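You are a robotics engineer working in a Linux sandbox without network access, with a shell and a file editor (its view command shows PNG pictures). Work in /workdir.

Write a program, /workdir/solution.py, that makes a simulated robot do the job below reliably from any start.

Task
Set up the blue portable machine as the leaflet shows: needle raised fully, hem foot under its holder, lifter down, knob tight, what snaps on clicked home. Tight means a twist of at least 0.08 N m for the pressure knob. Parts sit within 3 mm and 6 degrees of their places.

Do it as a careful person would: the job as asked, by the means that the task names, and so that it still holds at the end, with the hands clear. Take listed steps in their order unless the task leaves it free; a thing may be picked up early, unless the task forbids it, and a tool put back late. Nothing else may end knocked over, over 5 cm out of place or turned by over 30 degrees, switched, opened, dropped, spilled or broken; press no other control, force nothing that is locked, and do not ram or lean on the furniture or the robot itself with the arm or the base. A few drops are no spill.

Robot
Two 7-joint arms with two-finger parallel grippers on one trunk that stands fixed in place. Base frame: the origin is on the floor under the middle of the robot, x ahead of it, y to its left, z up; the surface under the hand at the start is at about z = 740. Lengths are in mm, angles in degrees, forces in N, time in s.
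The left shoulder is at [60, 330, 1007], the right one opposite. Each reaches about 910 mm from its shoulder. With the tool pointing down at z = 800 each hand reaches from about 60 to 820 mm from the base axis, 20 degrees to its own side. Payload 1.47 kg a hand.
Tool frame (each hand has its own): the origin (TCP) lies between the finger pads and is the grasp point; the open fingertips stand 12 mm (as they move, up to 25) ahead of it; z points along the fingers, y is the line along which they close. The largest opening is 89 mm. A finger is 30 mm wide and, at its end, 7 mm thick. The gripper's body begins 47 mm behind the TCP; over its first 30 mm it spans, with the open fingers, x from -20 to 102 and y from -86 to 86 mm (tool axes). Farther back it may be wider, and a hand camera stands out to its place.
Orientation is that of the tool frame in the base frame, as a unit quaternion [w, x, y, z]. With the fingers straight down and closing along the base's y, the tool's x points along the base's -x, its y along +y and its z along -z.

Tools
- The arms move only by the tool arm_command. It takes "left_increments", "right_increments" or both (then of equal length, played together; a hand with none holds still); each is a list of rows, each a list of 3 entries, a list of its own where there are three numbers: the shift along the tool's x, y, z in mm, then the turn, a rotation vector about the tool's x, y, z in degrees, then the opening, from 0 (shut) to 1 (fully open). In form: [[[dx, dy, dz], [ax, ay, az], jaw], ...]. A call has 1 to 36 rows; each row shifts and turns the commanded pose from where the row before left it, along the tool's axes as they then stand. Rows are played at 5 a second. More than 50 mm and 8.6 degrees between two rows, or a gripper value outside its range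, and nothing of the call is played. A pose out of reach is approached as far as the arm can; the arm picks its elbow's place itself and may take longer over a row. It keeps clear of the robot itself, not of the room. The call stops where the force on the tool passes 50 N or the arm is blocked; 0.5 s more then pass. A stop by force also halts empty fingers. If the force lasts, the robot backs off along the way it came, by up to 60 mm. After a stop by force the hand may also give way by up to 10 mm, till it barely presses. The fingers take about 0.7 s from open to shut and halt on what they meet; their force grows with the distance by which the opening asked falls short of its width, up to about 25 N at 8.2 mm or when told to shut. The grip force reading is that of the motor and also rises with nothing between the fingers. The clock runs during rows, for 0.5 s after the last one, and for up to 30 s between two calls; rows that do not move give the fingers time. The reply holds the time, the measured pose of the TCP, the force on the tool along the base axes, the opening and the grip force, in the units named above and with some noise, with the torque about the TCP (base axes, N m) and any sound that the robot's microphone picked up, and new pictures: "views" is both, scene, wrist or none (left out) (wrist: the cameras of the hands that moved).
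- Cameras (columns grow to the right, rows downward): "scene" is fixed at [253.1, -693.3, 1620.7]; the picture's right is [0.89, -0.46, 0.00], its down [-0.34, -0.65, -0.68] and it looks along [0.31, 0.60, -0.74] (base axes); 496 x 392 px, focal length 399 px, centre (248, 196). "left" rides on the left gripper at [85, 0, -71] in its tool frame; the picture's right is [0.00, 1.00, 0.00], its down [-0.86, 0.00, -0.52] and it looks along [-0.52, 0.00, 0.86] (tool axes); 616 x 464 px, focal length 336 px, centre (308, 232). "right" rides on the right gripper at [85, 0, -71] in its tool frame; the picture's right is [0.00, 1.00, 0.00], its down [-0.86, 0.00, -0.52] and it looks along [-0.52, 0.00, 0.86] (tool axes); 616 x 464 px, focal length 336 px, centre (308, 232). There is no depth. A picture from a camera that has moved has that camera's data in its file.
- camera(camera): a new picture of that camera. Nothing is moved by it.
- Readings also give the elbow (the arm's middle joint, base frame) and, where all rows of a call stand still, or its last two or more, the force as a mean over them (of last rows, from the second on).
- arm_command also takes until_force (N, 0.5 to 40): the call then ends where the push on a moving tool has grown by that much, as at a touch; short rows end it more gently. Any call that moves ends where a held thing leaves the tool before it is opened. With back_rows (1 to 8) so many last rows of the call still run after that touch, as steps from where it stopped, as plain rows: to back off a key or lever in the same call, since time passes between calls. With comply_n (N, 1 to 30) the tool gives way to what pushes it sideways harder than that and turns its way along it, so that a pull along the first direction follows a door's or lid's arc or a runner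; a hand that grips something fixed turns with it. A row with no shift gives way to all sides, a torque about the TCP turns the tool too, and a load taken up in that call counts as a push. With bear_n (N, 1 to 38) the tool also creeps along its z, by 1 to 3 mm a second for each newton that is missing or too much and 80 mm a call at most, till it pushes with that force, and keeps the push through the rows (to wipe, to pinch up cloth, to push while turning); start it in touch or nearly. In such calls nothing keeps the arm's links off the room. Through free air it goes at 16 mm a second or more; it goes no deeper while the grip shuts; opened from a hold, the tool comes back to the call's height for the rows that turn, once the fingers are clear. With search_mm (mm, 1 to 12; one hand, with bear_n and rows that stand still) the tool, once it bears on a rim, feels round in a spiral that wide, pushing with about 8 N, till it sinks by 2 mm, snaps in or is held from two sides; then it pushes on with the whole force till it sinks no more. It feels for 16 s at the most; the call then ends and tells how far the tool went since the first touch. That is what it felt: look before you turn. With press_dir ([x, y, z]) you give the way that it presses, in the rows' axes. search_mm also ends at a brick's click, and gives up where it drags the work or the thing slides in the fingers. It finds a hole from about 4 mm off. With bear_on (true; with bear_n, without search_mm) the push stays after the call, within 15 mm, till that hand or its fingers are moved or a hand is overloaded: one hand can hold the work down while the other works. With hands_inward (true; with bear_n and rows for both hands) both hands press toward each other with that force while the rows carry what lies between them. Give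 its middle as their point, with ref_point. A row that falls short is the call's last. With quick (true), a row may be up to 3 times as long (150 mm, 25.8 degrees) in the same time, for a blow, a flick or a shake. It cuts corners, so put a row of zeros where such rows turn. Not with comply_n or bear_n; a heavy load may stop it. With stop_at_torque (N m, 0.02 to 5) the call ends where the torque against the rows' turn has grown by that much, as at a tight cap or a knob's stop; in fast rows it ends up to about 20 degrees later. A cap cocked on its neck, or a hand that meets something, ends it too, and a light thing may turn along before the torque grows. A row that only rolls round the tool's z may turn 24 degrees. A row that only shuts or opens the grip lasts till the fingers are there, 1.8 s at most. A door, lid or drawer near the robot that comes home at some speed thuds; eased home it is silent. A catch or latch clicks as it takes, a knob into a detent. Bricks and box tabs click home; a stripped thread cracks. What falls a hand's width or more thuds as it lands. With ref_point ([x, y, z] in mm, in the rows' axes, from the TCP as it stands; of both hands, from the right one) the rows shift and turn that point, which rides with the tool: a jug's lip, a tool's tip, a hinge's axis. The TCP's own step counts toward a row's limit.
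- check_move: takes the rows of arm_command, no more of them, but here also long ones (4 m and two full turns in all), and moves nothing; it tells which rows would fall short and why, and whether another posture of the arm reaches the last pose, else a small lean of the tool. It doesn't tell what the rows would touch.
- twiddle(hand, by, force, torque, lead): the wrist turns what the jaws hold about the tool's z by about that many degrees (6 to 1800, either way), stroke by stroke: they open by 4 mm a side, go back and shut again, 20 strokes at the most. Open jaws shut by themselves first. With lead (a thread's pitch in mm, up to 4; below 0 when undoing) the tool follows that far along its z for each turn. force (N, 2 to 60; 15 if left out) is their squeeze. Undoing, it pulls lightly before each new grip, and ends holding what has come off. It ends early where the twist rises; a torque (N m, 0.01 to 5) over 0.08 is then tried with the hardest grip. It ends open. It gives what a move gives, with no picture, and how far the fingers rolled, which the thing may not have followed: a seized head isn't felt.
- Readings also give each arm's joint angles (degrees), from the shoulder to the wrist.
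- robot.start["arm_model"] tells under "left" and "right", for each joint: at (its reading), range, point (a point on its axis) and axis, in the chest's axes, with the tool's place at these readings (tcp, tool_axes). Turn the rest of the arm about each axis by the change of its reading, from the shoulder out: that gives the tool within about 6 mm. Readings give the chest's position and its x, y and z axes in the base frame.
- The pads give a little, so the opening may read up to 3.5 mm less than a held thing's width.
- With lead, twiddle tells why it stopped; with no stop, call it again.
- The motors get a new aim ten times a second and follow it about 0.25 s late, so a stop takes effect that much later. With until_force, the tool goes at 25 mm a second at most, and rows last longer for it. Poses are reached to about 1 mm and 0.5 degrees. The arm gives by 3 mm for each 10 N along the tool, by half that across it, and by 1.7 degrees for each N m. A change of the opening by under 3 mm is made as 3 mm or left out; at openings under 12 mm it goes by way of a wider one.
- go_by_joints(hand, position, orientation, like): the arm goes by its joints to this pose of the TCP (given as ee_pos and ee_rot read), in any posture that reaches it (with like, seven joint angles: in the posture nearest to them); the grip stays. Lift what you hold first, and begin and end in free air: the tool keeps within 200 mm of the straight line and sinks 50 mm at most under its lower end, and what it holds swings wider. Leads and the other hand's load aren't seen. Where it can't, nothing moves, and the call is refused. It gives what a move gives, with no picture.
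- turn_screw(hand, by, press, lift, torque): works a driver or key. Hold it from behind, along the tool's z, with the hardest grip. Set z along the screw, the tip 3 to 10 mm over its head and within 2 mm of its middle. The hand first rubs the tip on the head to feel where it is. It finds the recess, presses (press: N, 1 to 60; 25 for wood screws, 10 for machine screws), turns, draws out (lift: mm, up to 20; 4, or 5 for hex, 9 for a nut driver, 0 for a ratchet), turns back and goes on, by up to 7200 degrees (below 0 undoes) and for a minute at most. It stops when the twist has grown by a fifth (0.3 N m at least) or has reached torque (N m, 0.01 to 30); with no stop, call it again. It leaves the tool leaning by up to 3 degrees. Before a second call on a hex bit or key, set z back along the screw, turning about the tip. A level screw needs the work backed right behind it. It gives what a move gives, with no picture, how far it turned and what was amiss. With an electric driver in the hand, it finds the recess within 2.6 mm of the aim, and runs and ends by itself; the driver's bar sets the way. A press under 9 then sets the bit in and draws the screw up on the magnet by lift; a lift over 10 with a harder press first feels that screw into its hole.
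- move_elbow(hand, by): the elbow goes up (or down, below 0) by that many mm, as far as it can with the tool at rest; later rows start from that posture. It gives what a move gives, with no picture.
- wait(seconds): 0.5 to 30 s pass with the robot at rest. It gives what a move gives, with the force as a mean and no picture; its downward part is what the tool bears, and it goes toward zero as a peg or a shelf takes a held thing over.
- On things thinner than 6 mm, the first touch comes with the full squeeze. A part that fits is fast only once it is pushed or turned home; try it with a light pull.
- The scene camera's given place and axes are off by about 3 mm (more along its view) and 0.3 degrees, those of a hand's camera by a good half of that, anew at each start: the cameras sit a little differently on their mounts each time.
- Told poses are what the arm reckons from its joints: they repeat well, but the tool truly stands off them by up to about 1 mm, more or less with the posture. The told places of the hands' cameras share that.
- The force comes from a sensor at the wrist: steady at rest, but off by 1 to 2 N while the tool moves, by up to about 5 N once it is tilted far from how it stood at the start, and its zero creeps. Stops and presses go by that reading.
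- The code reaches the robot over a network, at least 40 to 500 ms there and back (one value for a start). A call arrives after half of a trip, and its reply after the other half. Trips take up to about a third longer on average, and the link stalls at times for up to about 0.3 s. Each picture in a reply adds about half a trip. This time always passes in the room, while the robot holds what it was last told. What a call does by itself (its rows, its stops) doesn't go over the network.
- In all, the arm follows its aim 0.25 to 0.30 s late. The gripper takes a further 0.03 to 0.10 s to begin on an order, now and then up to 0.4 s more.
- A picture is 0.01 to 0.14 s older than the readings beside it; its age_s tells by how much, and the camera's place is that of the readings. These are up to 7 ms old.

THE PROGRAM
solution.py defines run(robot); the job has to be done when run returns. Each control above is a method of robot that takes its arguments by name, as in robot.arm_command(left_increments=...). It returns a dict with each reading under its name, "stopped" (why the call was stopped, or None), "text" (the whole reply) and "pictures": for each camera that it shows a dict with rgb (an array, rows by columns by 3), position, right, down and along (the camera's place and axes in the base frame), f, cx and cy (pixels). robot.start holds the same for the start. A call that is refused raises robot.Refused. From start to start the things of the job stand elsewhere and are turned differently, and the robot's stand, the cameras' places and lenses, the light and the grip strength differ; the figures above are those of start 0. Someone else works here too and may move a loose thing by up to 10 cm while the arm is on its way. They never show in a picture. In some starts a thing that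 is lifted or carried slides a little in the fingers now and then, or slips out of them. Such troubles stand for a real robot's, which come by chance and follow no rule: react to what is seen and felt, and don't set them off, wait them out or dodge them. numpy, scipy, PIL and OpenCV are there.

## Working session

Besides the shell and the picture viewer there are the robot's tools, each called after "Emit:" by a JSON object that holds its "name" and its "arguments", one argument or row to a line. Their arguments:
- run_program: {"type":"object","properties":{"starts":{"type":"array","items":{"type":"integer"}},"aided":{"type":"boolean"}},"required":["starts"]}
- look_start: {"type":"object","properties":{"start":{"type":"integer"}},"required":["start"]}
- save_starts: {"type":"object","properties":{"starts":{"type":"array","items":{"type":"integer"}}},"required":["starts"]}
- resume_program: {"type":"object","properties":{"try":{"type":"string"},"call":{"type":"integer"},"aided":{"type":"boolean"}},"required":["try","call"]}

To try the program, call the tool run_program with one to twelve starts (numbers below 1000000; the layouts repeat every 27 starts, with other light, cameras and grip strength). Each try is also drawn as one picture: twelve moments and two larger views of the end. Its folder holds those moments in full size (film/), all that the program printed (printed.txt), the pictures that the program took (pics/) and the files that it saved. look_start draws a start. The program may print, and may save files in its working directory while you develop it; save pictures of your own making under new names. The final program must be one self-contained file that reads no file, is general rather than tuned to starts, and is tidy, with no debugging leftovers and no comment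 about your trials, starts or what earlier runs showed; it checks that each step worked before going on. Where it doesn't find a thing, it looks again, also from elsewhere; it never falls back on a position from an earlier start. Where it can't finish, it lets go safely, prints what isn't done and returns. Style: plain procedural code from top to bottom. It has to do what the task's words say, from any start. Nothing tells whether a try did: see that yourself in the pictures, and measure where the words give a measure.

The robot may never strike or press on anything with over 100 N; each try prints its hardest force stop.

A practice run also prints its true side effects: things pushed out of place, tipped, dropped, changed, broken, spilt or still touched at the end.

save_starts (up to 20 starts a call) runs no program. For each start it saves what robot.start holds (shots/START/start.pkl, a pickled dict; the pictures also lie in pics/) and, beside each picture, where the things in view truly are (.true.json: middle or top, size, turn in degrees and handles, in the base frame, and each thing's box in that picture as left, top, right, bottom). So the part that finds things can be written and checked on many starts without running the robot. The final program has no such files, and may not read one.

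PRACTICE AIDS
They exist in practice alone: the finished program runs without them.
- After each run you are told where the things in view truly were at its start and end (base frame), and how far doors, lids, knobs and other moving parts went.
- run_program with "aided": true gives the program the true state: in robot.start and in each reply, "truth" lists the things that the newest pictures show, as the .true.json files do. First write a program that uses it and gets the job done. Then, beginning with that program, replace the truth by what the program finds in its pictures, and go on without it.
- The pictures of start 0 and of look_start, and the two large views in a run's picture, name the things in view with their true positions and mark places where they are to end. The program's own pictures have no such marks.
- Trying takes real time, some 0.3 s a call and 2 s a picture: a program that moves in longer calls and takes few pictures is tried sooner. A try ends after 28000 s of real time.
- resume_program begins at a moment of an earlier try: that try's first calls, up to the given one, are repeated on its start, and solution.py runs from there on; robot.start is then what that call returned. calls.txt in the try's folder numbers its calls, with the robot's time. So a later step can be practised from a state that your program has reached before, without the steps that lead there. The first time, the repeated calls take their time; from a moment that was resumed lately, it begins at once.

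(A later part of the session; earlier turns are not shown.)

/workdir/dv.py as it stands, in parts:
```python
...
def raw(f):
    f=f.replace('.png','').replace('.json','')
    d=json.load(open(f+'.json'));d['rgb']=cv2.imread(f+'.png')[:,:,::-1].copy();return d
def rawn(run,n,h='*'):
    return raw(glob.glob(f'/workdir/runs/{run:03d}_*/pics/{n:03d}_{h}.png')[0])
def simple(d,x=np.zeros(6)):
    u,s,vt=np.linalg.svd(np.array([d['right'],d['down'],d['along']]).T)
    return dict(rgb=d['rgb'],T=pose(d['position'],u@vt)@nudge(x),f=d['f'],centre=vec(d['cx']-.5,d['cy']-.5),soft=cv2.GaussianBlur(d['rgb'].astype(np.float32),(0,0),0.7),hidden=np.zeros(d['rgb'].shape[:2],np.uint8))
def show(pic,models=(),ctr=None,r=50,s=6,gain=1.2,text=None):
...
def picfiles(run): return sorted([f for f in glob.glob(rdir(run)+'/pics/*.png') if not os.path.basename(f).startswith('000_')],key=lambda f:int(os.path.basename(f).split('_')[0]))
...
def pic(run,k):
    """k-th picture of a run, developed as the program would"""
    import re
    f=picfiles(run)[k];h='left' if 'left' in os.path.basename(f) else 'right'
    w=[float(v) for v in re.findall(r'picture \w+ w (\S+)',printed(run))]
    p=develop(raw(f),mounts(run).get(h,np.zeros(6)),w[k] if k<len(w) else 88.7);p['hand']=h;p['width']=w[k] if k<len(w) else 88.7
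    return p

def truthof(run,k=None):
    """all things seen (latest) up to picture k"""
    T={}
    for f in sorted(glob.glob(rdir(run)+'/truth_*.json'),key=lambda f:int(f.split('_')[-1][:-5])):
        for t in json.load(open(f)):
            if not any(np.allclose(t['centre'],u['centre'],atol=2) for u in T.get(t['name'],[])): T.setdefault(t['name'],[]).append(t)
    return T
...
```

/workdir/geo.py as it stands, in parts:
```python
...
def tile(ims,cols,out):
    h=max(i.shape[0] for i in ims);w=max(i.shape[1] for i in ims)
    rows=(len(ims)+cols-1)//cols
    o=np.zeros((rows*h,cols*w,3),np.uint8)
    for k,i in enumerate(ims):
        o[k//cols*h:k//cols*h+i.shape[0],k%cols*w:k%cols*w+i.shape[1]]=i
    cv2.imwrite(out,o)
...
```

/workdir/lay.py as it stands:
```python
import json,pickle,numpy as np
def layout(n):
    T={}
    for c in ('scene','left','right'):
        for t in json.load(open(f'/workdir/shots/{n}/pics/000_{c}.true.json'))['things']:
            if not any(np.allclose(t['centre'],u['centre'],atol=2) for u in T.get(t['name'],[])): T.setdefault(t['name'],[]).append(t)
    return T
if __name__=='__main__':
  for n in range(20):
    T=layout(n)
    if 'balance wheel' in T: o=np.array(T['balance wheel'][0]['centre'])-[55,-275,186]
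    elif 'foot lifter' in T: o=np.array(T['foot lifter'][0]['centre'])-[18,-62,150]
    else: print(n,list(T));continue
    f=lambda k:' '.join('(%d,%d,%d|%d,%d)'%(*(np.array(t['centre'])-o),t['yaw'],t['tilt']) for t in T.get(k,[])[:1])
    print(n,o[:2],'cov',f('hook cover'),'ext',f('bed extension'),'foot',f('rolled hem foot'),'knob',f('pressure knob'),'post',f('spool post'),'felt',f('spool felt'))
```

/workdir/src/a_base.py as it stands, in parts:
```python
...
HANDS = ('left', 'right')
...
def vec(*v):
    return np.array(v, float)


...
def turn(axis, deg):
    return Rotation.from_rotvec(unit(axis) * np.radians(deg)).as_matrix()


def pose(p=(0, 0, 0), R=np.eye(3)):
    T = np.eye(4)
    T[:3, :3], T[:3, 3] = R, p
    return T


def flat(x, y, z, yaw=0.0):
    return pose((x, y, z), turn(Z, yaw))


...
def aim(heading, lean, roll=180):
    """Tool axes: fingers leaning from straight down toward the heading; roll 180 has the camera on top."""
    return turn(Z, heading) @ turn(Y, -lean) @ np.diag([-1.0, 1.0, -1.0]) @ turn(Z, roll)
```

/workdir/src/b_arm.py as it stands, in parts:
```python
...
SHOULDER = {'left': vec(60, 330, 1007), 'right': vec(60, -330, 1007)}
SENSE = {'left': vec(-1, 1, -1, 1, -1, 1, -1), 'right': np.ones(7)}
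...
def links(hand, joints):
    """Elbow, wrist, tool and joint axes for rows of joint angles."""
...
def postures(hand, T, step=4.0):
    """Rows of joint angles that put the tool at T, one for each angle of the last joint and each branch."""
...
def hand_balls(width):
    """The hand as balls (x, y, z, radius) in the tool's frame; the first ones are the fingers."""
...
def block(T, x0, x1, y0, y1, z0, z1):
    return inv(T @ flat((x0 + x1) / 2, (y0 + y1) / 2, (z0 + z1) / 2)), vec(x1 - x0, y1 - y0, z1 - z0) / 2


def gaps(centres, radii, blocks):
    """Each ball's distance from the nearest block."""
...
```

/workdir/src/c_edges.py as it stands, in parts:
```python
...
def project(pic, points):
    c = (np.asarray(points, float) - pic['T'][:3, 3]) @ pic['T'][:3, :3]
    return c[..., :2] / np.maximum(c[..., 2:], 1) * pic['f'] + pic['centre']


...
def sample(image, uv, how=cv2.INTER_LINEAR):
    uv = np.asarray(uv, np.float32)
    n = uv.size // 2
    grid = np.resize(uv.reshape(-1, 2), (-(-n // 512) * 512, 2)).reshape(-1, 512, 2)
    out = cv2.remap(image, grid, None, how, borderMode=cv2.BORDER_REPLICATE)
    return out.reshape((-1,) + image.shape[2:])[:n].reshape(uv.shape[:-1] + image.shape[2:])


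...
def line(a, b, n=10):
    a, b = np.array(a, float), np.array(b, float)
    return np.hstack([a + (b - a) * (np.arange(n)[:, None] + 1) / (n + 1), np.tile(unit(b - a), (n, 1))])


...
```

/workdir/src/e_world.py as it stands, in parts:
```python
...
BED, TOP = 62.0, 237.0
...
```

View /workdir/tmp/m.png

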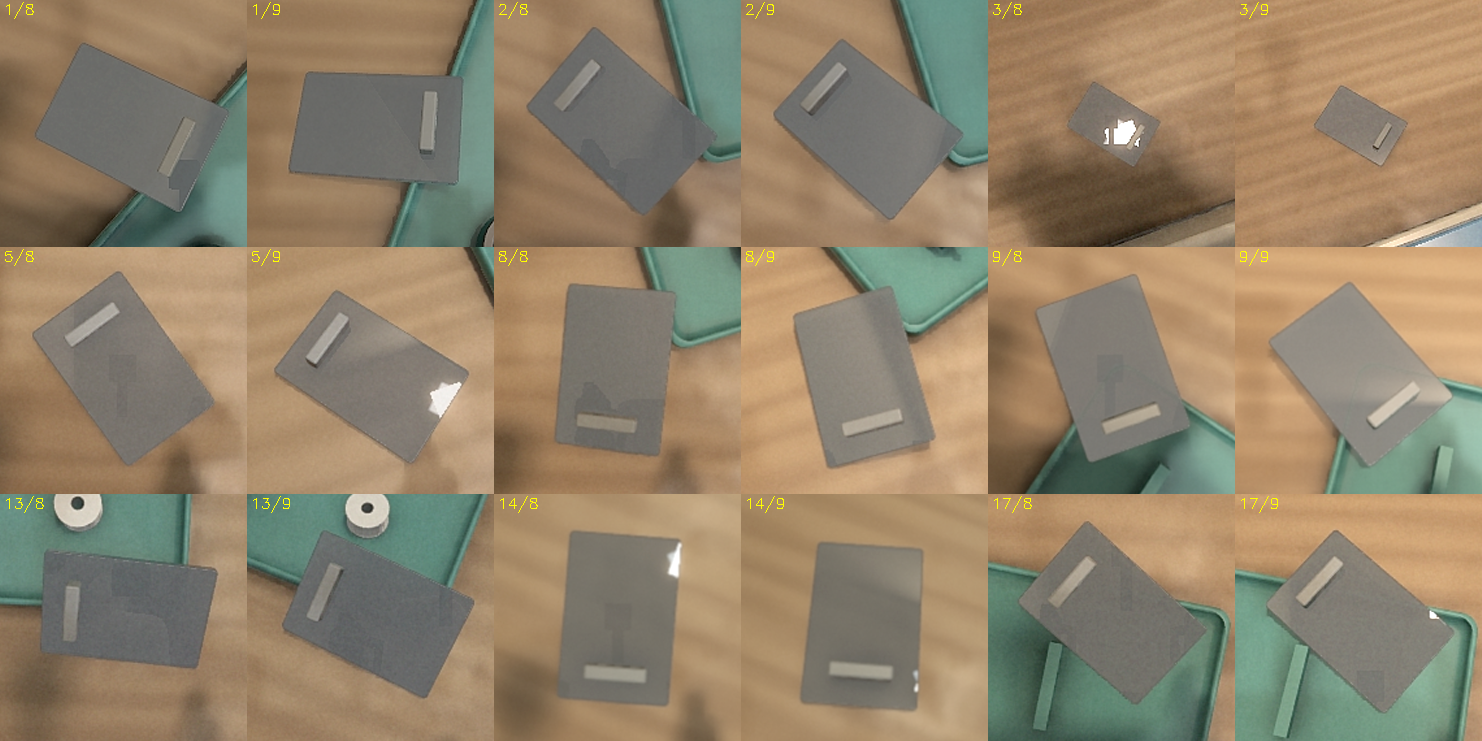

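```bash
cd /workdir; cat > tmp/c1.py <<'E'
import sys; sys.path.insert(0,'/workdir')
from dv import *
ims=[]
for s in (1,2,3,5,8,9,13,14,17):
    r='13.%d'%s; t=truthof(r)['bed extension'][0]; print(s,t['centre'],t['yaw'],t['tilt'],t['foot_top_z'])
    for k in (10,11):
        p=pic(r,k); uv=project(p,vec(*t['centre']))
        ims.append(show(p,ctr=uv,r=150,s=0.82,text='%d/%d'%(s,k),gain=1.0))
tile(ims,6,'tmp/m.png')
ims=[]
for s in (1,2,3,5,8,9,13,14,17):
    r='13.%d'%s; t=truthof(r)['rolled hem foot'][0]; print(s,t['centre'],t['yaw'],t['tilt'],t['foot_top_z'])
    for k in (6,7):
        p=pic(r,k); uv=project(p,vec(*t['centre']))
        ims.append(show(p,ctr=uv,r=50,s=2.46,text='%d/%d'%(s,k),gain=1.0))
tile(ims,6,'tmp/m2.png')
E
python3 tmp/c1.py
```

```text
1 [405.0, 31.0, 765.0] -92.0 0 [740.0, 790.0]
2 [396.0, -153.0, 765.0] 109.0 0 [740.0, 790.0]
3 [522.0, 60.0, 765.0] -179.0 0 [740.0, 790.0]
5 [807.0, -261.0, 765.0] 73.0 0 [740.0, 790.0]
8 [411.0, 33.0, 765.0] -44.0 0 [740.0, 790.0]
9 [453.0, 119.0, 765.0] 158.0 0 [740.0, 790.0]
13 [472.0, 3.0, 765.0] -73.0 0 [740.0, 790.0]
14 [860.0, 41.0, 765.0] 27.0 0 [740.0, 790.0]
17 [489.0, -32.0, 765.0] -126.0 0 [740.0, 790.0]
1 [500.0, 410.0, 758.0] -111.0 0 [756.0, 761.0]
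2 [475.0, 225.0, 758.0] -56.0 0 [756.0, 761.0]
3 [528.0, 426.0, 758.0] -100.0 0 [756.0, 761.0]
5 [519.0, 241.0, 758.0] -90.0 0 [756.0, 761.0]
8 [543.0, 331.0, 758.0] -73.0 0 [756.0, 761.0]
9 [505.0, 451.0, 758.0] -104.0 0 [756.0, 761.0]
13 [591.0, 365.0, 758.0] -93.0 0 [756.0, 761.0]
14 [576.0, 363.0, 758.0] -94.0 0 [756.0, 761.0]
17 [485.0, 383.0, 758.0] -102.0 0 [756.0, 761.0]
```

View /workdir/tmp/m.png

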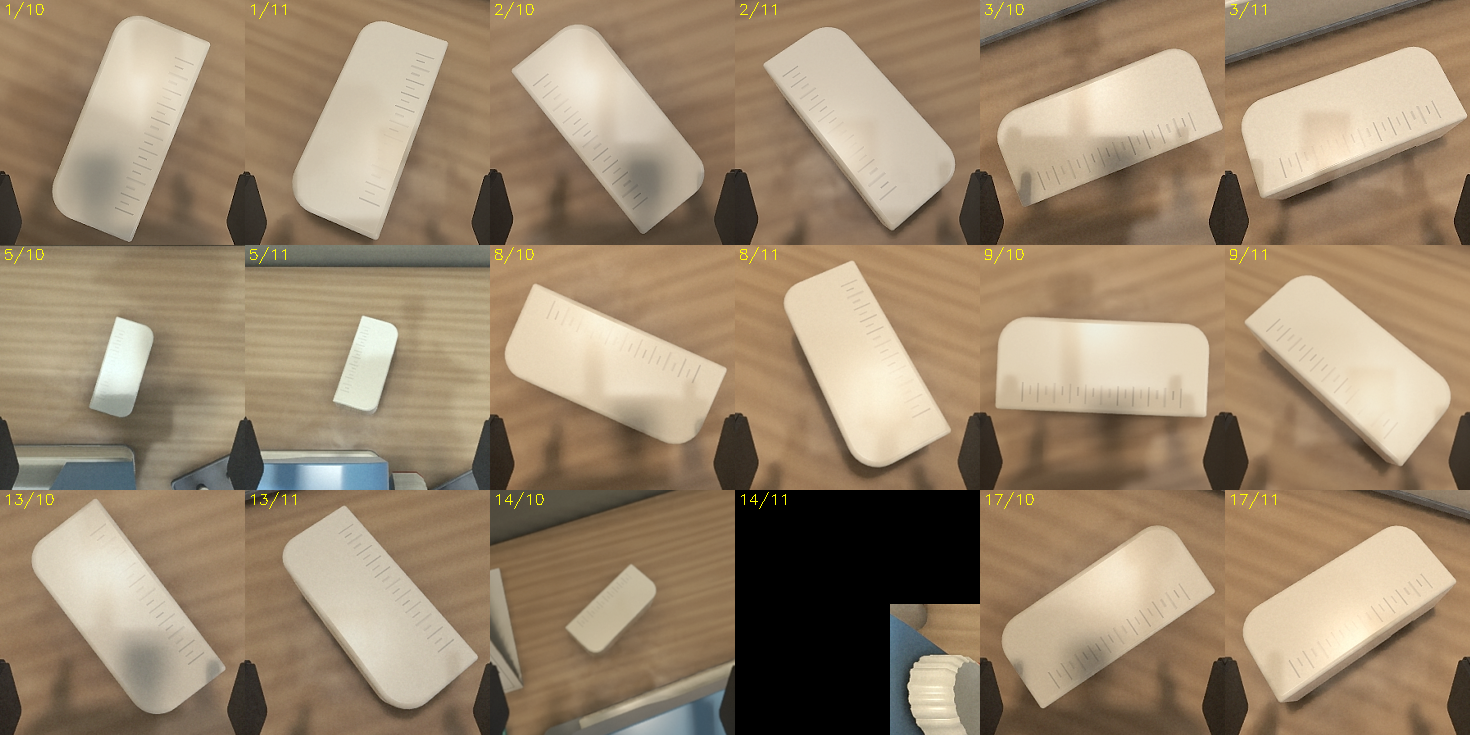

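View /workdir/tmp/m2.png

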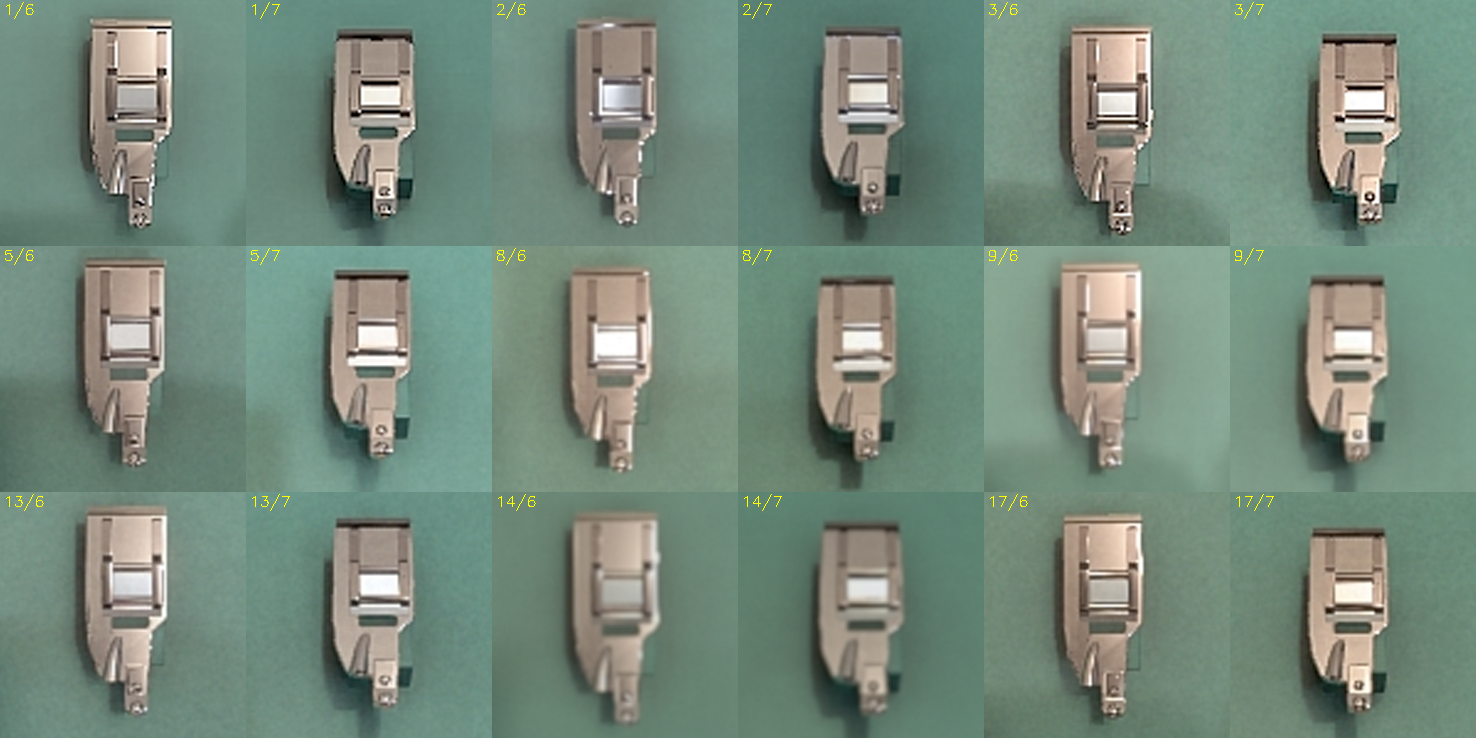

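```bash
cd /workdir; python3 lay.py; python3 - <<'E'
from lay import *
for n in (0,3,10,5,14):
    T=layout(n)
    print(n,[(k,T[k][0]['centre'],T[k][0]['yaw']) for k in ('hook cover','bed extension') if k in T])
print([ (k,v[0]['centre'],v[0]['size']) for k,v in layout(0).items()])
E
```

```text
0 [643.  36.] cov (210,33,6|-155,0) ext (-231,-117,25|164,0) foot (-77,268,18|-69,0) knob (64,227,12|-69,0) post (87,-366,44|-67,0) felt (-84,-437,14|-67,0)
1 [593.  85.] cov (30,355,13|-96,10) ext (-188,-54,25|-92,0) foot (-93,325,18|-111,0) knob (-16,200,12|-111,0) post (162,-409,44|-107,0) felt (-15,-356,14|-107,0)
2 [593. -15.] cov (-172,301,12|68,9) ext (-197,-138,25|109,0) foot (-118,240,18|-56,0) knob (29,233,12|-56,0) post (121,-335,44|-94,0) felt (-64,-322,14|-94,0)
3 [643. 135.] cov (202,-60,6|-141,0) ext (-121,-75,25|-179,0) foot (-115,291,18|-100,0) knob (-15,184,12|-100,0) post (-2,-327,44|-73,0) felt (-179,-380,14|-73,0)
4 [593.  35.] cov (-276,136,6|162,0) ext (-161,29,25|171,0) foot (-74,256,18|-90,0) knob (44,168,12|-90,0) post (100,-427,44|-99,0) felt (-83,-398,14|-99,0)
5 [593. -14.] cov (-114,371,6|36,0) ext (214,-247,25|73,0) foot (-74,255,18|-90,0) knob (44,167,12|-90,0) post (32,-366,44|-65,0) felt (-136,-443,14|-65,0)
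6 [593.  35.] cov (-172,0,6|2,0) ext (-167,-160,25|164,0) foot (-104,281,18|-82,0) knob (25,210,12|-82,0) post (23,-367,44|-70,0) felt (-151,-432,14|-70,0)
7 [593.  35.] cov (-156,82,6|-99,0) ext (-203,-178,25|-151,0) foot (-131,301,18|-109,0) knob (-48,180,12|-109,0) post (136,-373,44|-70,0) felt (-38,-435,14|-70,0)
8 ['bobbin case', 'wound bobbin', 'bed extension', 'rolled hem foot', 'spool felt', 'cotton reel', 'hook cover', 'unwound bobbin', 'pressure knob', 'spool post', 'spool cap', 'brass bush']
9 ['bobbin case', 'wound bobbin', 'bed extension', 'rolled hem foot', 'spool felt', 'cotton reel', 'hook cover', 'unwound bobbin', 'pressure knob', 'spool post', 'spool cap', 'brass bush']
10 [593.  35.] cov (234,47,6|-67,0) ext (-166,-132,25|-177,0) foot (-120,270,18|-83,0) knob (8,197,12|-83,0) post (171,-399,44|-105,0) felt (-7,-350,14|-105,0)
11 [593.  36.] cov (-182,329,6|-83,0) ext (-150,-181,25|-17,0) foot (-94,260,18|-78,0) knob (39,199,12|-78,0) post (107,-460,44|-119,0) felt (-55,-371,14|-119,0)
12 [593.  35.] cov (-170,165,6|-123,0) ext (-148,-64,25|114,0) foot (-69,252,18|-88,0) knob (52,168,12|-88,0) post (192,-408,44|-92,0) felt (7,-401,14|-92,0)
13 [643.  85.] cov (-99,188,16|84,24) ext (-171,-82,25|-73,0) foot (-52,280,18|-93,0) knob (61,186,12|-93,0) post (79,-331,44|-77,0) felt (-101,-373,14|-77,0)
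14 ['bobbin case', 'wound bobbin', 'bed extension', 'rolled hem foot', 'spool felt', 'cotton reel', 'hook cover', 'unwound bobbin', 'pressure knob', 'spool post', 'spool cap', 'brass bush']
15 [593. 186.] cov (44,290,17|-161,2) ext (-150,3,25|142,0) foot (-155,261,18|-79,0) knob (-23,196,12|-79,0) post (67,-333,44|-82,0) felt (-116,-357,14|-82,0)
16 [643.  36.] cov (-153,-3,6|96,0) ext (-141,-180,25|127,0) foot (-108,271,18|-74,0) knob (29,218,12|-74,0) post (33,-372,44|-103,0) felt (-147,-330,14|-103,0)
17 [643.  86.] cov (21,192,16|48,8) ext (-154,-118,25|-126,0) foot (-158,297,18|-102,0) knob (-61,187,12|-102,0) post (118,-343,44|-93,0) felt (-67,-334,14|-93,0)
18 [643. -14.] cov (-48,365,6|-165,0) ext (-135,-204,25|-119,0) foot (-58,245,18|-89,0) knob (61,158,12|-89,0) post (162,-333,44|-75,0) felt (-17,-380,14|-75,0)
19 [593.  85.] cov (18,223,17|150,2) ext (-135,-148,25|-80,0) foot (-165,305,18|-108,0) knob (-80,185,12|-108,0) post (141,-371,44|-69,0) felt (-32,-436,14|-69,0)
0 [('hook cover', [853.0, 69.0, 746.0], -155.0), ('bed extension', [412.0, -81.0, 765.0], 164.0)]
3 [('hook cover', [845.0, 75.0, 746.0], -141.0), ('bed extension', [522.0, 60.0, 765.0], -179.0)]
10 [('hook cover', [827.0, 82.0, 746.0], -67.0), ('bed extension', [427.0, -97.0, 765.0], -177.0)]
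5 [('hook cover', [479.0, 357.0, 746.0], 36.0), ('bed extension', [807.0, -261.0, 765.0], 73.0)]
14 [('hook cover', [433.0, 210.0, 746.0], -164.0), ('bed extension', [860.0, 41.0, 765.0], 27.0)]Traceback (most recent call last):
  File "<stdin>", line 5, in <module>
KeyError: 'size'
```

```bash
cd /workdir; python3 - <<'E'
import cv2
from geo import tile
ims=[cv2.resize(cv2.imread(f'shots/{n}/pics/000_scene.png')[40:300,60:440],None,fx=1.3,fy=1.3,interpolation=cv2.INTER_CUBIC) for n in (0,3,10,5,14,1)]
tile(ims,3,'tmp/m.png')
E
```

```text
(no output)
```

View /workdir/tmp/m.png

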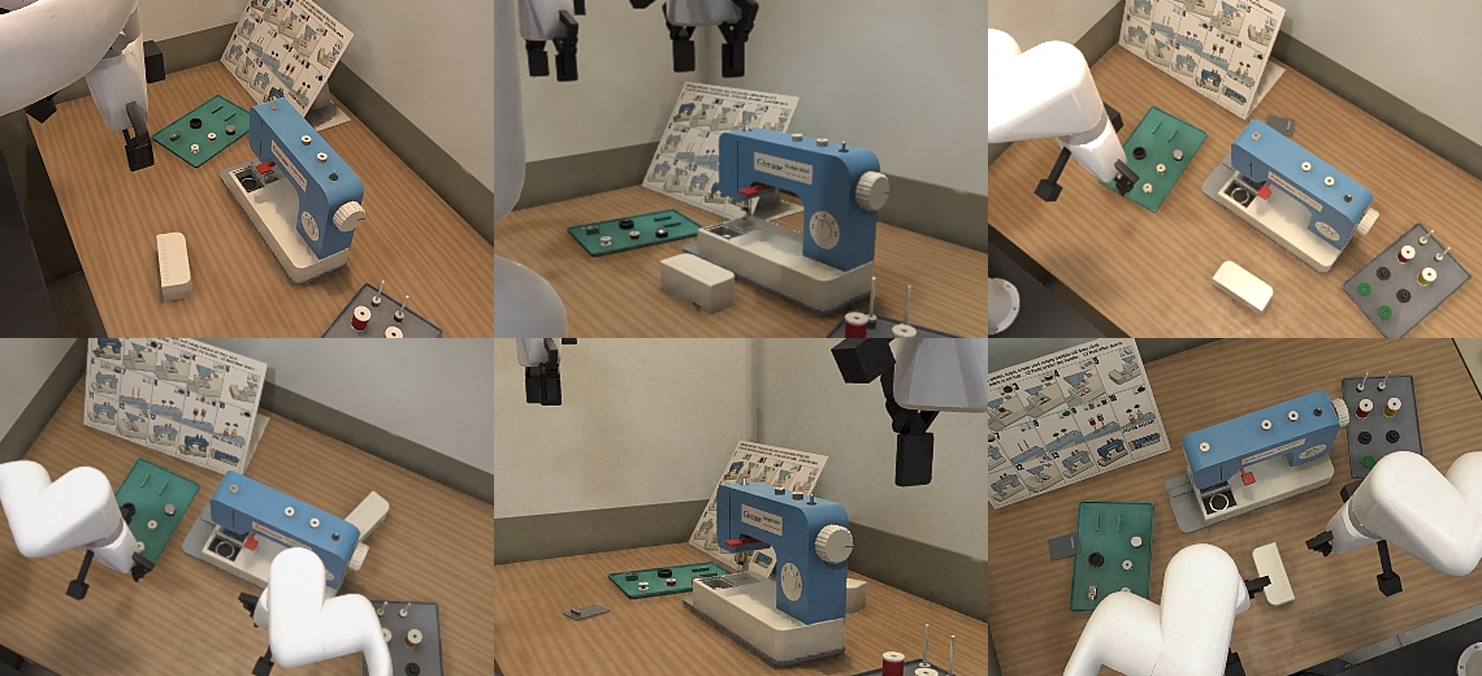

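```bash
cd /workdir; cat > tmp/reach1.py <<'E'
import sys; sys.path.insert(0,'/workdir')
from dv import *
from scipy.optimize import minimize
def balls(hand,q,width):
    arm=links(hand,q)
    tool=hand_balls(width)
    c=[np.einsum('nij,kj->nki',arm['R'],tool[:,:3])+arm['p'][:,None]]
    ax=arm['axes'][:,4]*SENSE[hand][4]
    c+=[(arm['wrist']-k*ax)[:,None] for k in (0,50,100,160,220)]
    return np.concatenate(c,1),np.r_[tool[:,3],55,55,55,52,55],arm
def blocks(M):
    boxes=[(-400,800,-900,900,-200,-2),(-41,105,-270,103,0,12),(-33,97,-262,43,0,BED),(19,92,-40,39,120,TOP),(19,92,-262,39,163,TOP),(8,92,-262,-173,0,163),(24,86,-290,-262,155,217),(5,64,-75,-49,143,157),(40,72,-235,18,TOP,TOP+18),(42,64,-8,12,70,120)]
    leaflet=M@pose((182,0,0),turn(Y,35))
    return [block(M,*b) for b in boxes]+[block(leaflet,0,150,118,560,0,310)]
rng=np.random.default_rng(0)
def search(hand,M,target,width=10,ahead=18):
    B=blocks(M); res=[]
    for heading in range(-90,91,10):
        for lean in range(20,91,7):
            for roll in range(0,360,30):
                R=aim(heading,lean,roll); T=pose(target-ahead*R[:,2],R)
                q=postures(hand,T,10)
                if len(q):
                    c,r,arm=balls(hand,q,width); g=gaps(c[:,14:],r[14:],B).min(1); k=g.argmax()
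                    res.append((g[k],heading,lean,roll,np.linalg.norm(arm['wrist'][k]-SHOULDER[hand])))
    res.sort(reverse=True); return res
if __name__=='__main__':
  for n,M,t,w,a in ((0,(643,36),(853,69,752),10,18),(3,(643,135),(845,75,752),10,18),(3,(643,135),(825,105,752),10,18),(10,(593,35),(827,82,752),10,18),(5,(593,-14),(807,-261,780),70,10),(14,(643,86),(860,41,780),70,10)):
    for hand in HANDS:
        r=search(hand,flat(*M,740),vec(*t),w,a)
        print(n,hand,len(r),sum(x[0]>5 for x in r),np.round(r[:4]).tolist())
E
time python3 tmp/reach1.py
```

```text
0 left 960 63 [[25.0, -50.0, 34.0, 210.0, 649.0], [23.0, -50.0, 34.0, 240.0, 649.0], [23.0, -40.0, 34.0, 240.0, 639.0], [21.0, -40.0, 34.0, 150.0, 643.0]]
0 right 131 0 [[-24.0, 40.0, 62.0, 270.0, 648.0], [-24.0, 40.0, 62.0, 180.0, 648.0], [-24.0, 40.0, 62.0, 90.0, 648.0], [-24.0, 40.0, 62.0, 240.0, 648.0]]
3 left 1092 0 [[3.0, -60.0, 48.0, 180.0, 636.0], [3.0, -60.0, 48.0, 240.0, 633.0], [3.0, -60.0, 48.0, 150.0, 636.0], [3.0, -60.0, 48.0, 90.0, 636.0]]
3 right 312 0 [[-31.0, 10.0, 55.0, 210.0, 648.0], [-31.0, 10.0, 55.0, 180.0, 648.0], [-31.0, 10.0, 55.0, 270.0, 648.0], [-31.0, 10.0, 55.0, 90.0, 648.0]]
3 left 1440 16 [[11.0, -70.0, 34.0, 150.0, 648.0], [9.0, -70.0, 41.0, 90.0, 642.0], [9.0, -70.0, 34.0, 0.0, 648.0], [9.0, -70.0, 34.0, 180.0, 648.0]]
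3 right 384 0 [[-28.0, 30.0, 55.0, 270.0, 644.0], [-28.0, 30.0, 55.0, 90.0, 644.0], [-29.0, 30.0, 55.0, 300.0, 646.0], [-29.0, 30.0, 55.0, 120.0, 646.0]]
10 left 1296 114 [[23.0, -30.0, 27.0, 240.0, 623.0], [23.0, -30.0, 34.0, 240.0, 606.0], [20.0, -20.0, 20.0, 300.0, 647.0], [20.0, -20.0, 20.0, 240.0, 647.0]]
10 right 552 0 [[-20.0, 60.0, 62.0, 300.0, 646.0], [-20.0, 60.0, 62.0, 270.0, 646.0], [-20.0, 60.0, 62.0, 90.0, 646.0], [-20.0, 60.0, 62.0, 180.0, 646.0]]
5 left 0 0 []
5 right 1848 236 [[43.0, 70.0, 34.0, 210.0, 631.0], [43.0, 70.0, 34.0, 30.0, 631.0], [38.0, 60.0, 41.0, 210.0, 603.0], [38.0, 70.0, 41.0, 210.0, 627.0]]
14 left 804 16 [[22.0, -60.0, 55.0, 150.0, 648.0], [20.0, -60.0, 55.0, 180.0, 647.0], [19.0, -60.0, 62.0, 180.0, 642.0], [19.0, -60.0, 55.0, 210.0, 648.0]]
14 right 336 0 [[-25.0, 10.0, 69.0, 330.0, 643.0], [-25.0, 10.0, 69.0, 150.0, 643.0], [-26.0, 10.0, 69.0, 210.0, 643.0], [-27.0, 10.0, 69.0, 180.0, 643.0]]
real	0m25.185s
user	0m24.949s
sys	0m0.152s
```

```bash
cd /workdir; cat x1.py x2.py | cut -c1-220; for r in 003 004 005; do ls runs/${r}_start0/pics/*.png | wc -l; done; cat mont2.py
```

```text
def best_heading(h, p, G):
    return min(range(-60, 61, 15), key=lambda a: best_posture(h, [flat(*p, a) @ G])[1] + 0.2 * abs(a))
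def pick(h, kind, p, hold=None):
    sh = ROUND[kind]; w, z, lean = hold or sh['hold']; G = grip_on(w, z, lean); p = vec(*p)
    a = best_heading(h, p, G)
    T = flat(*p, a) @ G
    jaws(h, 89)
    up = sh['body'][-1][2] - z + 20
    reach(h, shifted(T, (up + 10) * Z + T[:3, 1] * 40), T)
    a1 = look(h)
    go(h, shifted(T, up * Z))
    a2 = look(h)
    q, share = fit_round([a1, a2], sh, p, (3, 3, 3))
    print(kind, p, q, share, 'heading', a)
    T = flat(*q, a) @ G
    jaws(h, w + 14)
    go(h, shifted(T, 6 * Z)); go(h, T, step=3, rest=1); settle(h, T)
    jaws(h, 0)
    G = inv(flat(*q, a)) @ here(h)
    go(h, shifted(here(h), 25 * Z), step=5); go(h, shifted(here(h), 40 * Z))
    look(h)
    return G, w
def place(h, G, w, p, target, tp, entry, depth, force, heading=0, hover=12):
    """p: seat; entry: height above the seat at which it first meets the target"""
    p = vec(*p)
    T = flat(*p, heading) @ G
    side = shifted(T, (entry + hover) * Z + T[:3, 1] * 38)
    reach(h, shifted(side, 25 * Z - 15 * X), T)
    go(h, side)
    a1 = look(h)
    q, share = fit_round([a1], target, vec(*tp), (3, 3, 0.3), (8, 4, 2.5, 1.5))
    print('target', tp, q, share)
    T = shifted(T, q - tp)
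    go(h, shifted(T, (entry + hover) * Z)); look(h)
    go(h, shifted(T, (entry + 2) * Z), rest=1); settle(h, shifted(T, (entry + 2) * Z))
    print('seat', T[:3, 3])
    glide(h, shifted(T, -depth * Z), step=3, until_force=4)
    n = S['clicks']
    for k in range(12):
        if S[h]['force'][2] > force or S['clicks'] > n or not force: break
        glide(h, shifted(here(h), -1.5 * Z), rest=2)
    if force: glide(h, shifted(here(h), 0.3 * S[h]['force'][2] * Z), rest=2)
    jaws(h, w + 6)
    go(h, shifted(here(h), (entry + 15) * Z - 0 * X), step=8)
    jaws(h, 89)
    look(h)
RING = dict(rims=[(20.9, 0), (17, 0)], body=[])
SOCKET = dict(rims=[(9, 0), (3.6, 0)], body=[])
WINDER = dict(rims=[(8, 0)], body=[(3, 0, 12)])
def run(robot):
    start(robot)
    for h in HANDS:
        reach(h, rest_pose(h)); calibrate(h)
    S['machine'] = flat(643, 36, 740)
    h = 'left'
    G, w = pick(h, 'case', (637, 330, 744))
    place(h, G, w, (643, 36.2, 778), RING, (643, 36.2, 784), 25, 1, 0, hover=5)
    G, w = pick(h, 'bobbin', (652, 260, 744), (20.8, 6.5, 52))
    place(h, G, w, (643, 36.2, 786), RING, (643, 36.2, 784), 17, 0, 0, hover=5)
    G, w = pick(h, 'bobbin', (596, 239, 744))
    place(h, G, w, (693.8, -183.4, 978.5), WINDER, (693.8, -183.4, 978.5), 15, 3, 22, -35)
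    reach(h, rest_pose(h))
    h = 'right'
    G, w = pick(h, 'post', (730, -330, 747))
    place(h, G, w, (699.5, -81.2, 977), SOCKET, (699.5, -81.2, 987), 10, 3, 22, 15)
    S['top'] = 80
    G, w = pick(h, 'felt', (559, -401, 752))
    place(h, G, w, (699.5, -81.2, 990), dict(rims=[(8, 0)], body=[(3, 0, 62)]), (699.5, -81.2, 990), 62, 3, 0, 15)
    G, w = pick(h, 'reel', (675, -353, 744))
    place(h, G, w, (699.5, -81.2, 995), ROUND['felt'], (699.5, -81.2, 990), 57, 3, 0, 15)
    G, w = pick(h, 'cap', (616, -377, 744))
    place(h, G, w, (699.5, -81.2, 1037), ROUND['reel'], (699.5, -81.2, 995), 15, 3, 22, 15)
    print('\n' * 2000)
def run(robot):
    start(robot); setmount()
    S['machine'] = flat(643, 36, 740); S['top'] = 80
    h = 'left'
    q = vec(698.34, 39.43, 978.74); G = grip_on(26, 3, 27); a0 = -25
    z = 983.5
    def row(A, B, w):
        D = inv(A) @ B
        return [D[:3, 3].tolist(), rotvec(D[:3, :3]).tolist(), w / WIDEST]
    S[h]['jaw'] = 34; jaws(h, 34)
    for k in range(30):
        z -= 0.2
        T = flat(q[0], q[1], z, a0 + 45) @ G
        a = yaw_of(here(h) @ inv(G))
        go(h, *[flat(q[0], q[1], z, b) @ G for b in np.linspace(a, a0 + 45, 13)[1:]], degrees=8.5)
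        jaws(h, 0)
        H = here(h)
        r = glide(h, *[swung(H, q, Z, -a) for a in np.arange(7.5, 91, 7.5)], degrees=8.5, stop_at_torque=0.1)
        print('turned', wrap(yaw_of(here(h)) - yaw_of(H)), S[h]['torque'] @ here(h)[:3, 2])
        if r['stopped']:
            for n in range(4):
                glide(h, swung(here(h), q, Z, -2), rest=3); print('yaw', yaw_of(here(h)), S[h]['torque'] @ here(h)[:3, 2])
        jaws(h, 34)
        if r['stopped']: break
    go(h, shifted(here(h), 40 * Z)); jaws(h, 89); tlook(h)
    reach(h, rest_pose(h))
    h = 'right'
    hub = vec(698, -249, 926)
    def wp(L, back=0):
        R = aim(0, L, 90)
        if R[1, 0] > 0: R = aim(0, L, -90)
        return pose(hub - R[:, 2] * (13 + back), R)
    reach(h, wp(5, 60), wp(5), wp(45), wp(85))
    tlook(h); go(h, wp(5)); settle(h, wp(5)); jaws(h, 0); tlook(h)
    for L in (30, 55, 70, 80, 90, 100):
        H = here(h); L0 = np.degrees(np.arctan2(H[0, 2], -H[2, 2]))
        go(h, *[wp(a) for a in np.linspace(L0, L, 8)[1:]], rest=1); tlook(h)
    jaws(h, 89); go(h, wp(100, 60)); tlook(h)
    go(h, wp(100, 100))
    reach(h, rest_pose(h))
    h = 'left'
    for head, lean, d in ((0, 100, 150), (-50, 100, 150), (-85, 110, 150)):
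        try: reach(h, view_pose((690, 36, 815), d + 25, aim(head, lean))); tlook(h)
        except Trouble as e: print(e)
    print('\n' * 2000)
13
38
32
import sys,cv2,numpy as np,json
def mont(files,cols,out,gain=1.0):
    ims=[]
    for f in files:
        im=cv2.imread(f)
        d=json.load(open(f[:-4]+'.json'))
        flip=d['down'][2]>0.2 or (abs(d['down'][2])<=0.2 and d['down'][0]>0)
        if flip: im=im[::-1,::-1].copy()
        im=np.clip(im*gain,0,255).astype(np.uint8)
        cv2.putText(im,f.split('/')[-1][:-4]+(' flipped' if flip else ''),(3,14),0,0.5,(0,255,255),1)
        ims.append(im)
    h=max(i.shape[0] for i in ims);w=max(i.shape[1] for i in ims)
    rows=(len(ims)+cols-1)//cols
    o=np.zeros((rows*h,cols*w,3),np.uint8)
    for k,i in enumerate(ims):
        o[k//cols*h:k//cols*h+i.shape[0],k%cols*w:k%cols*w+i.shape[1]]=i
    cv2.imwrite(out,o)
if __name__=='__main__':
    mont(sys.argv[4:],int(sys.argv[2]),sys.argv[1],float(sys.argv[3]))
```

```bash
cd /workdir; python3 - <<'E'
from dv import *
import cv2
ims=[]
for run in (4,5):
  for f in picfiles(run):
    d=raw(f); im=d['rgb'][:,:,::-1].copy()
    if d['down'][2]>0.2 or (abs(d['down'][2])<=0.2 and d['down'][0]>0): im=im[::-1,::-1].copy()
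    im=cv2.resize(im,None,fx=0.27,fy=0.27,interpolation=cv2.INTER_AREA)
    cv2.putText(im,'%d/%s'%(run,os.path.basename(f)[:5]),(3,12),0,0.45,(0,255,255),1); ims.append(im)
tile(ims,9,'tmp/m.png')
E
```

```text
(no output)
```

View /workdir/tmp/m.png

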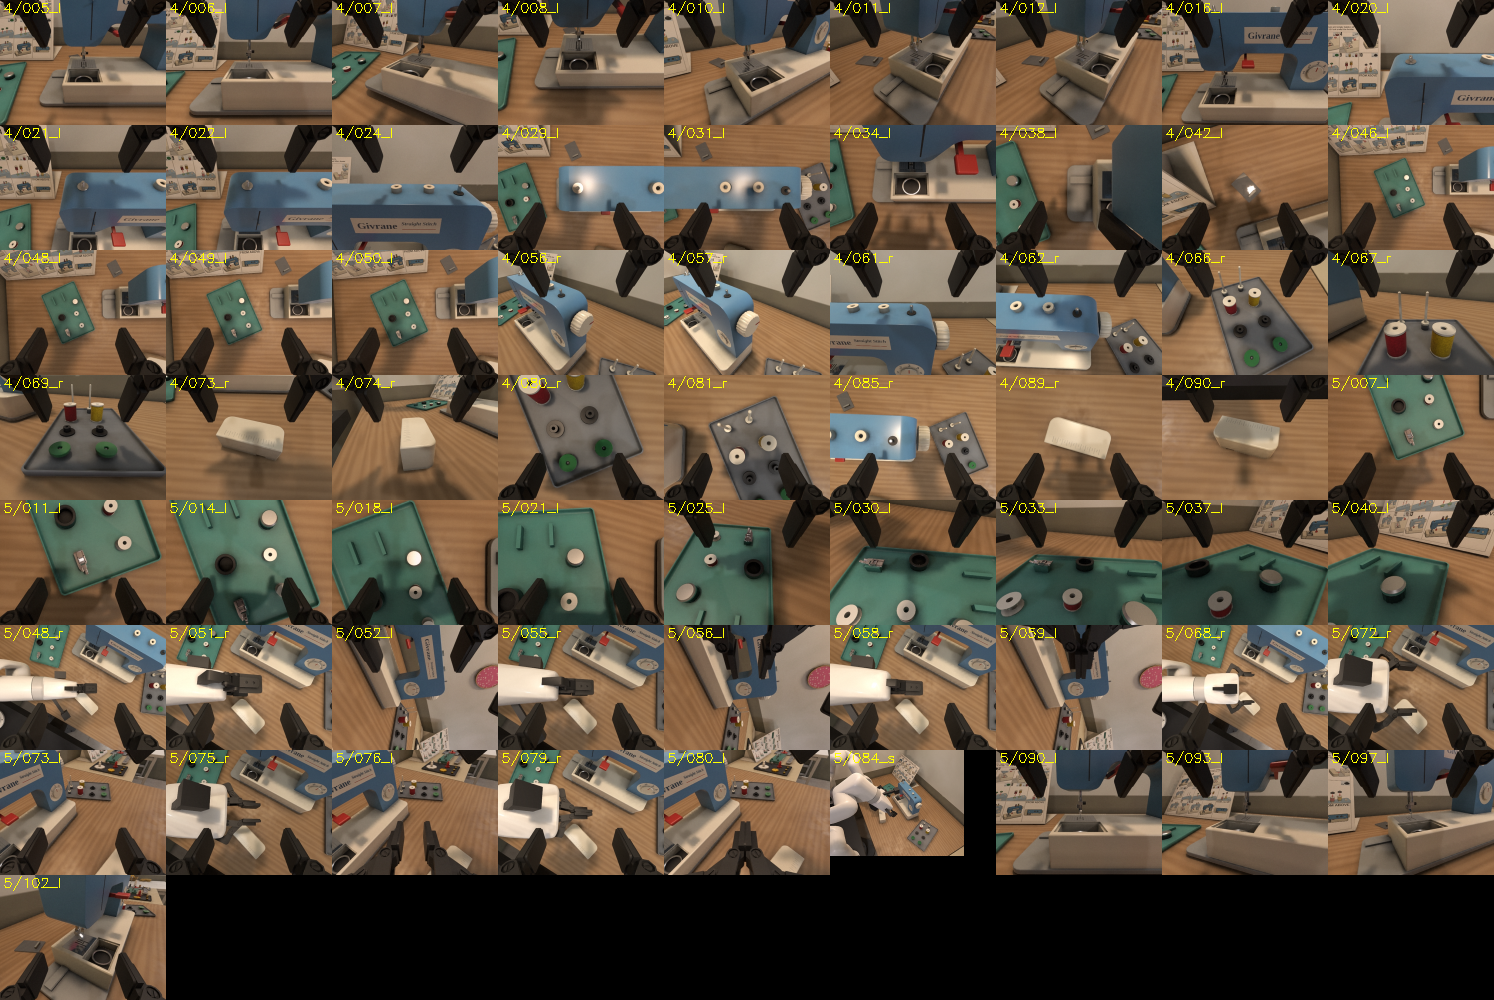

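```bash
cd /workdir; cat > tmp/c2.py <<'E'
import sys; sys.path.insert(0,'/workdir')
from dv import *
ML=vec(1.8, 0.04, -0.17, -0.025, 0.083, -0.035)
ims=[]
for run,n in ((5,90),(5,93),(5,97),(5,102),(4,11),(4,34)):
    p=simple(rawn(run,n),ML); uv=project(p,vec(672,40,806))
    im=show(p,ctr=uv,r=82,s=3,gain=1.3)
    if p['T'][2,1]>0.2 or (abs(p['T'][2,1])<=0.2 and p['T'][0,1]>0): im=im[::-1,::-1].copy()
    ims.append(im)
tile(ims,3,'tmp/m.png')
E
python3 tmp/c2.py
```

```text
(no output)
```

View /workdir/tmp/m.png

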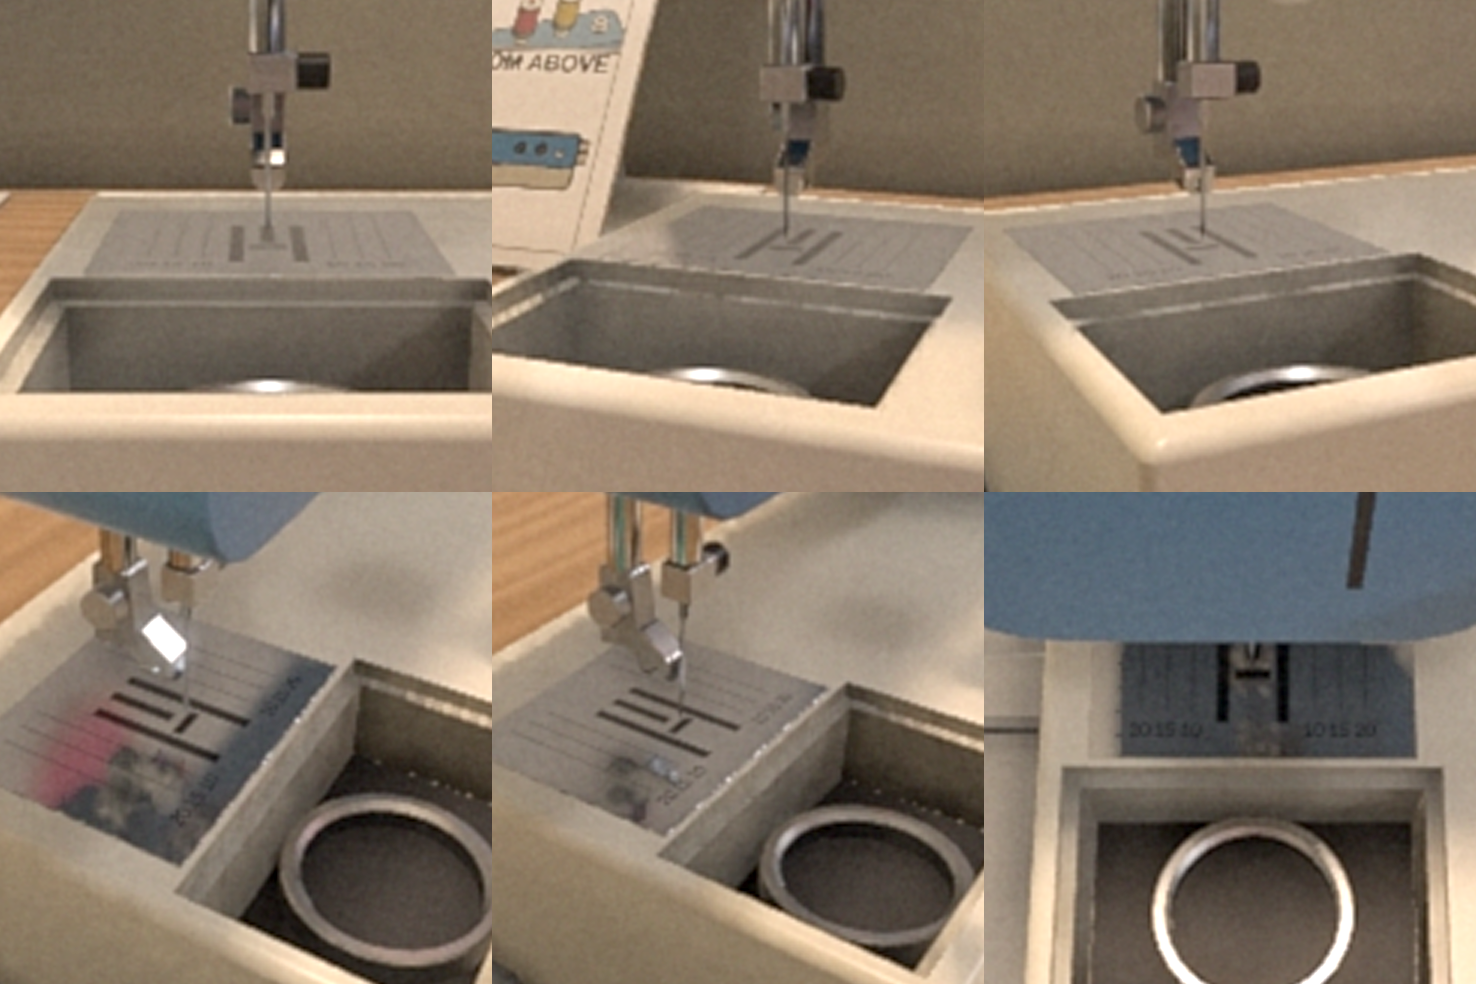

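```bash
cd /workdir; cat > tmp/c3.py <<'E'
import sys; sys.path.insert(0,'/workdir')
from dv import *
ML=vec(1.8, 0.04, -0.17, -0.025, 0.083, -0.035)
# rectified top views at z=802
ims=[]
for run,n in ((4,8),(4,11),(4,10),(4,34),(5,102),(4,5)):
    p=simple(rawn(run,n),ML)
    s=5; xs=745-np.arange(0,140*s)/s; ys=86-np.arange(0,98*s)/s
    P=np.stack(np.broadcast_arrays(xs[:,None],ys[None,:],802.),-1)
    im=sample(p['rgb'],project(p,P),cv2.INTER_CUBIC)[:,:,::-1]; im=np.clip(im*1.4,0,255).astype(np.uint8).copy()
    for x in range(610,745,10): cv2.line(im,(0,(745-x)*s),(8,(745-x)*s),(0,255,255)); cv2.putText(im,str(x),(10,(745-x)*s+4),0,0.35,(0,255,255))
    for y in range(-10,86,10): cv2.line(im,((86-y)*s,0),((86-y)*s,8),(0,255,255)); cv2.putText(im,str(y),((86-y)*s-6,20),0,0.35,(0,255,255))
    ims.append(im)
tile(ims[:3],3,'tmp/m.png')
E
python3 tmp/c3.py
```

```text
(no output)
```

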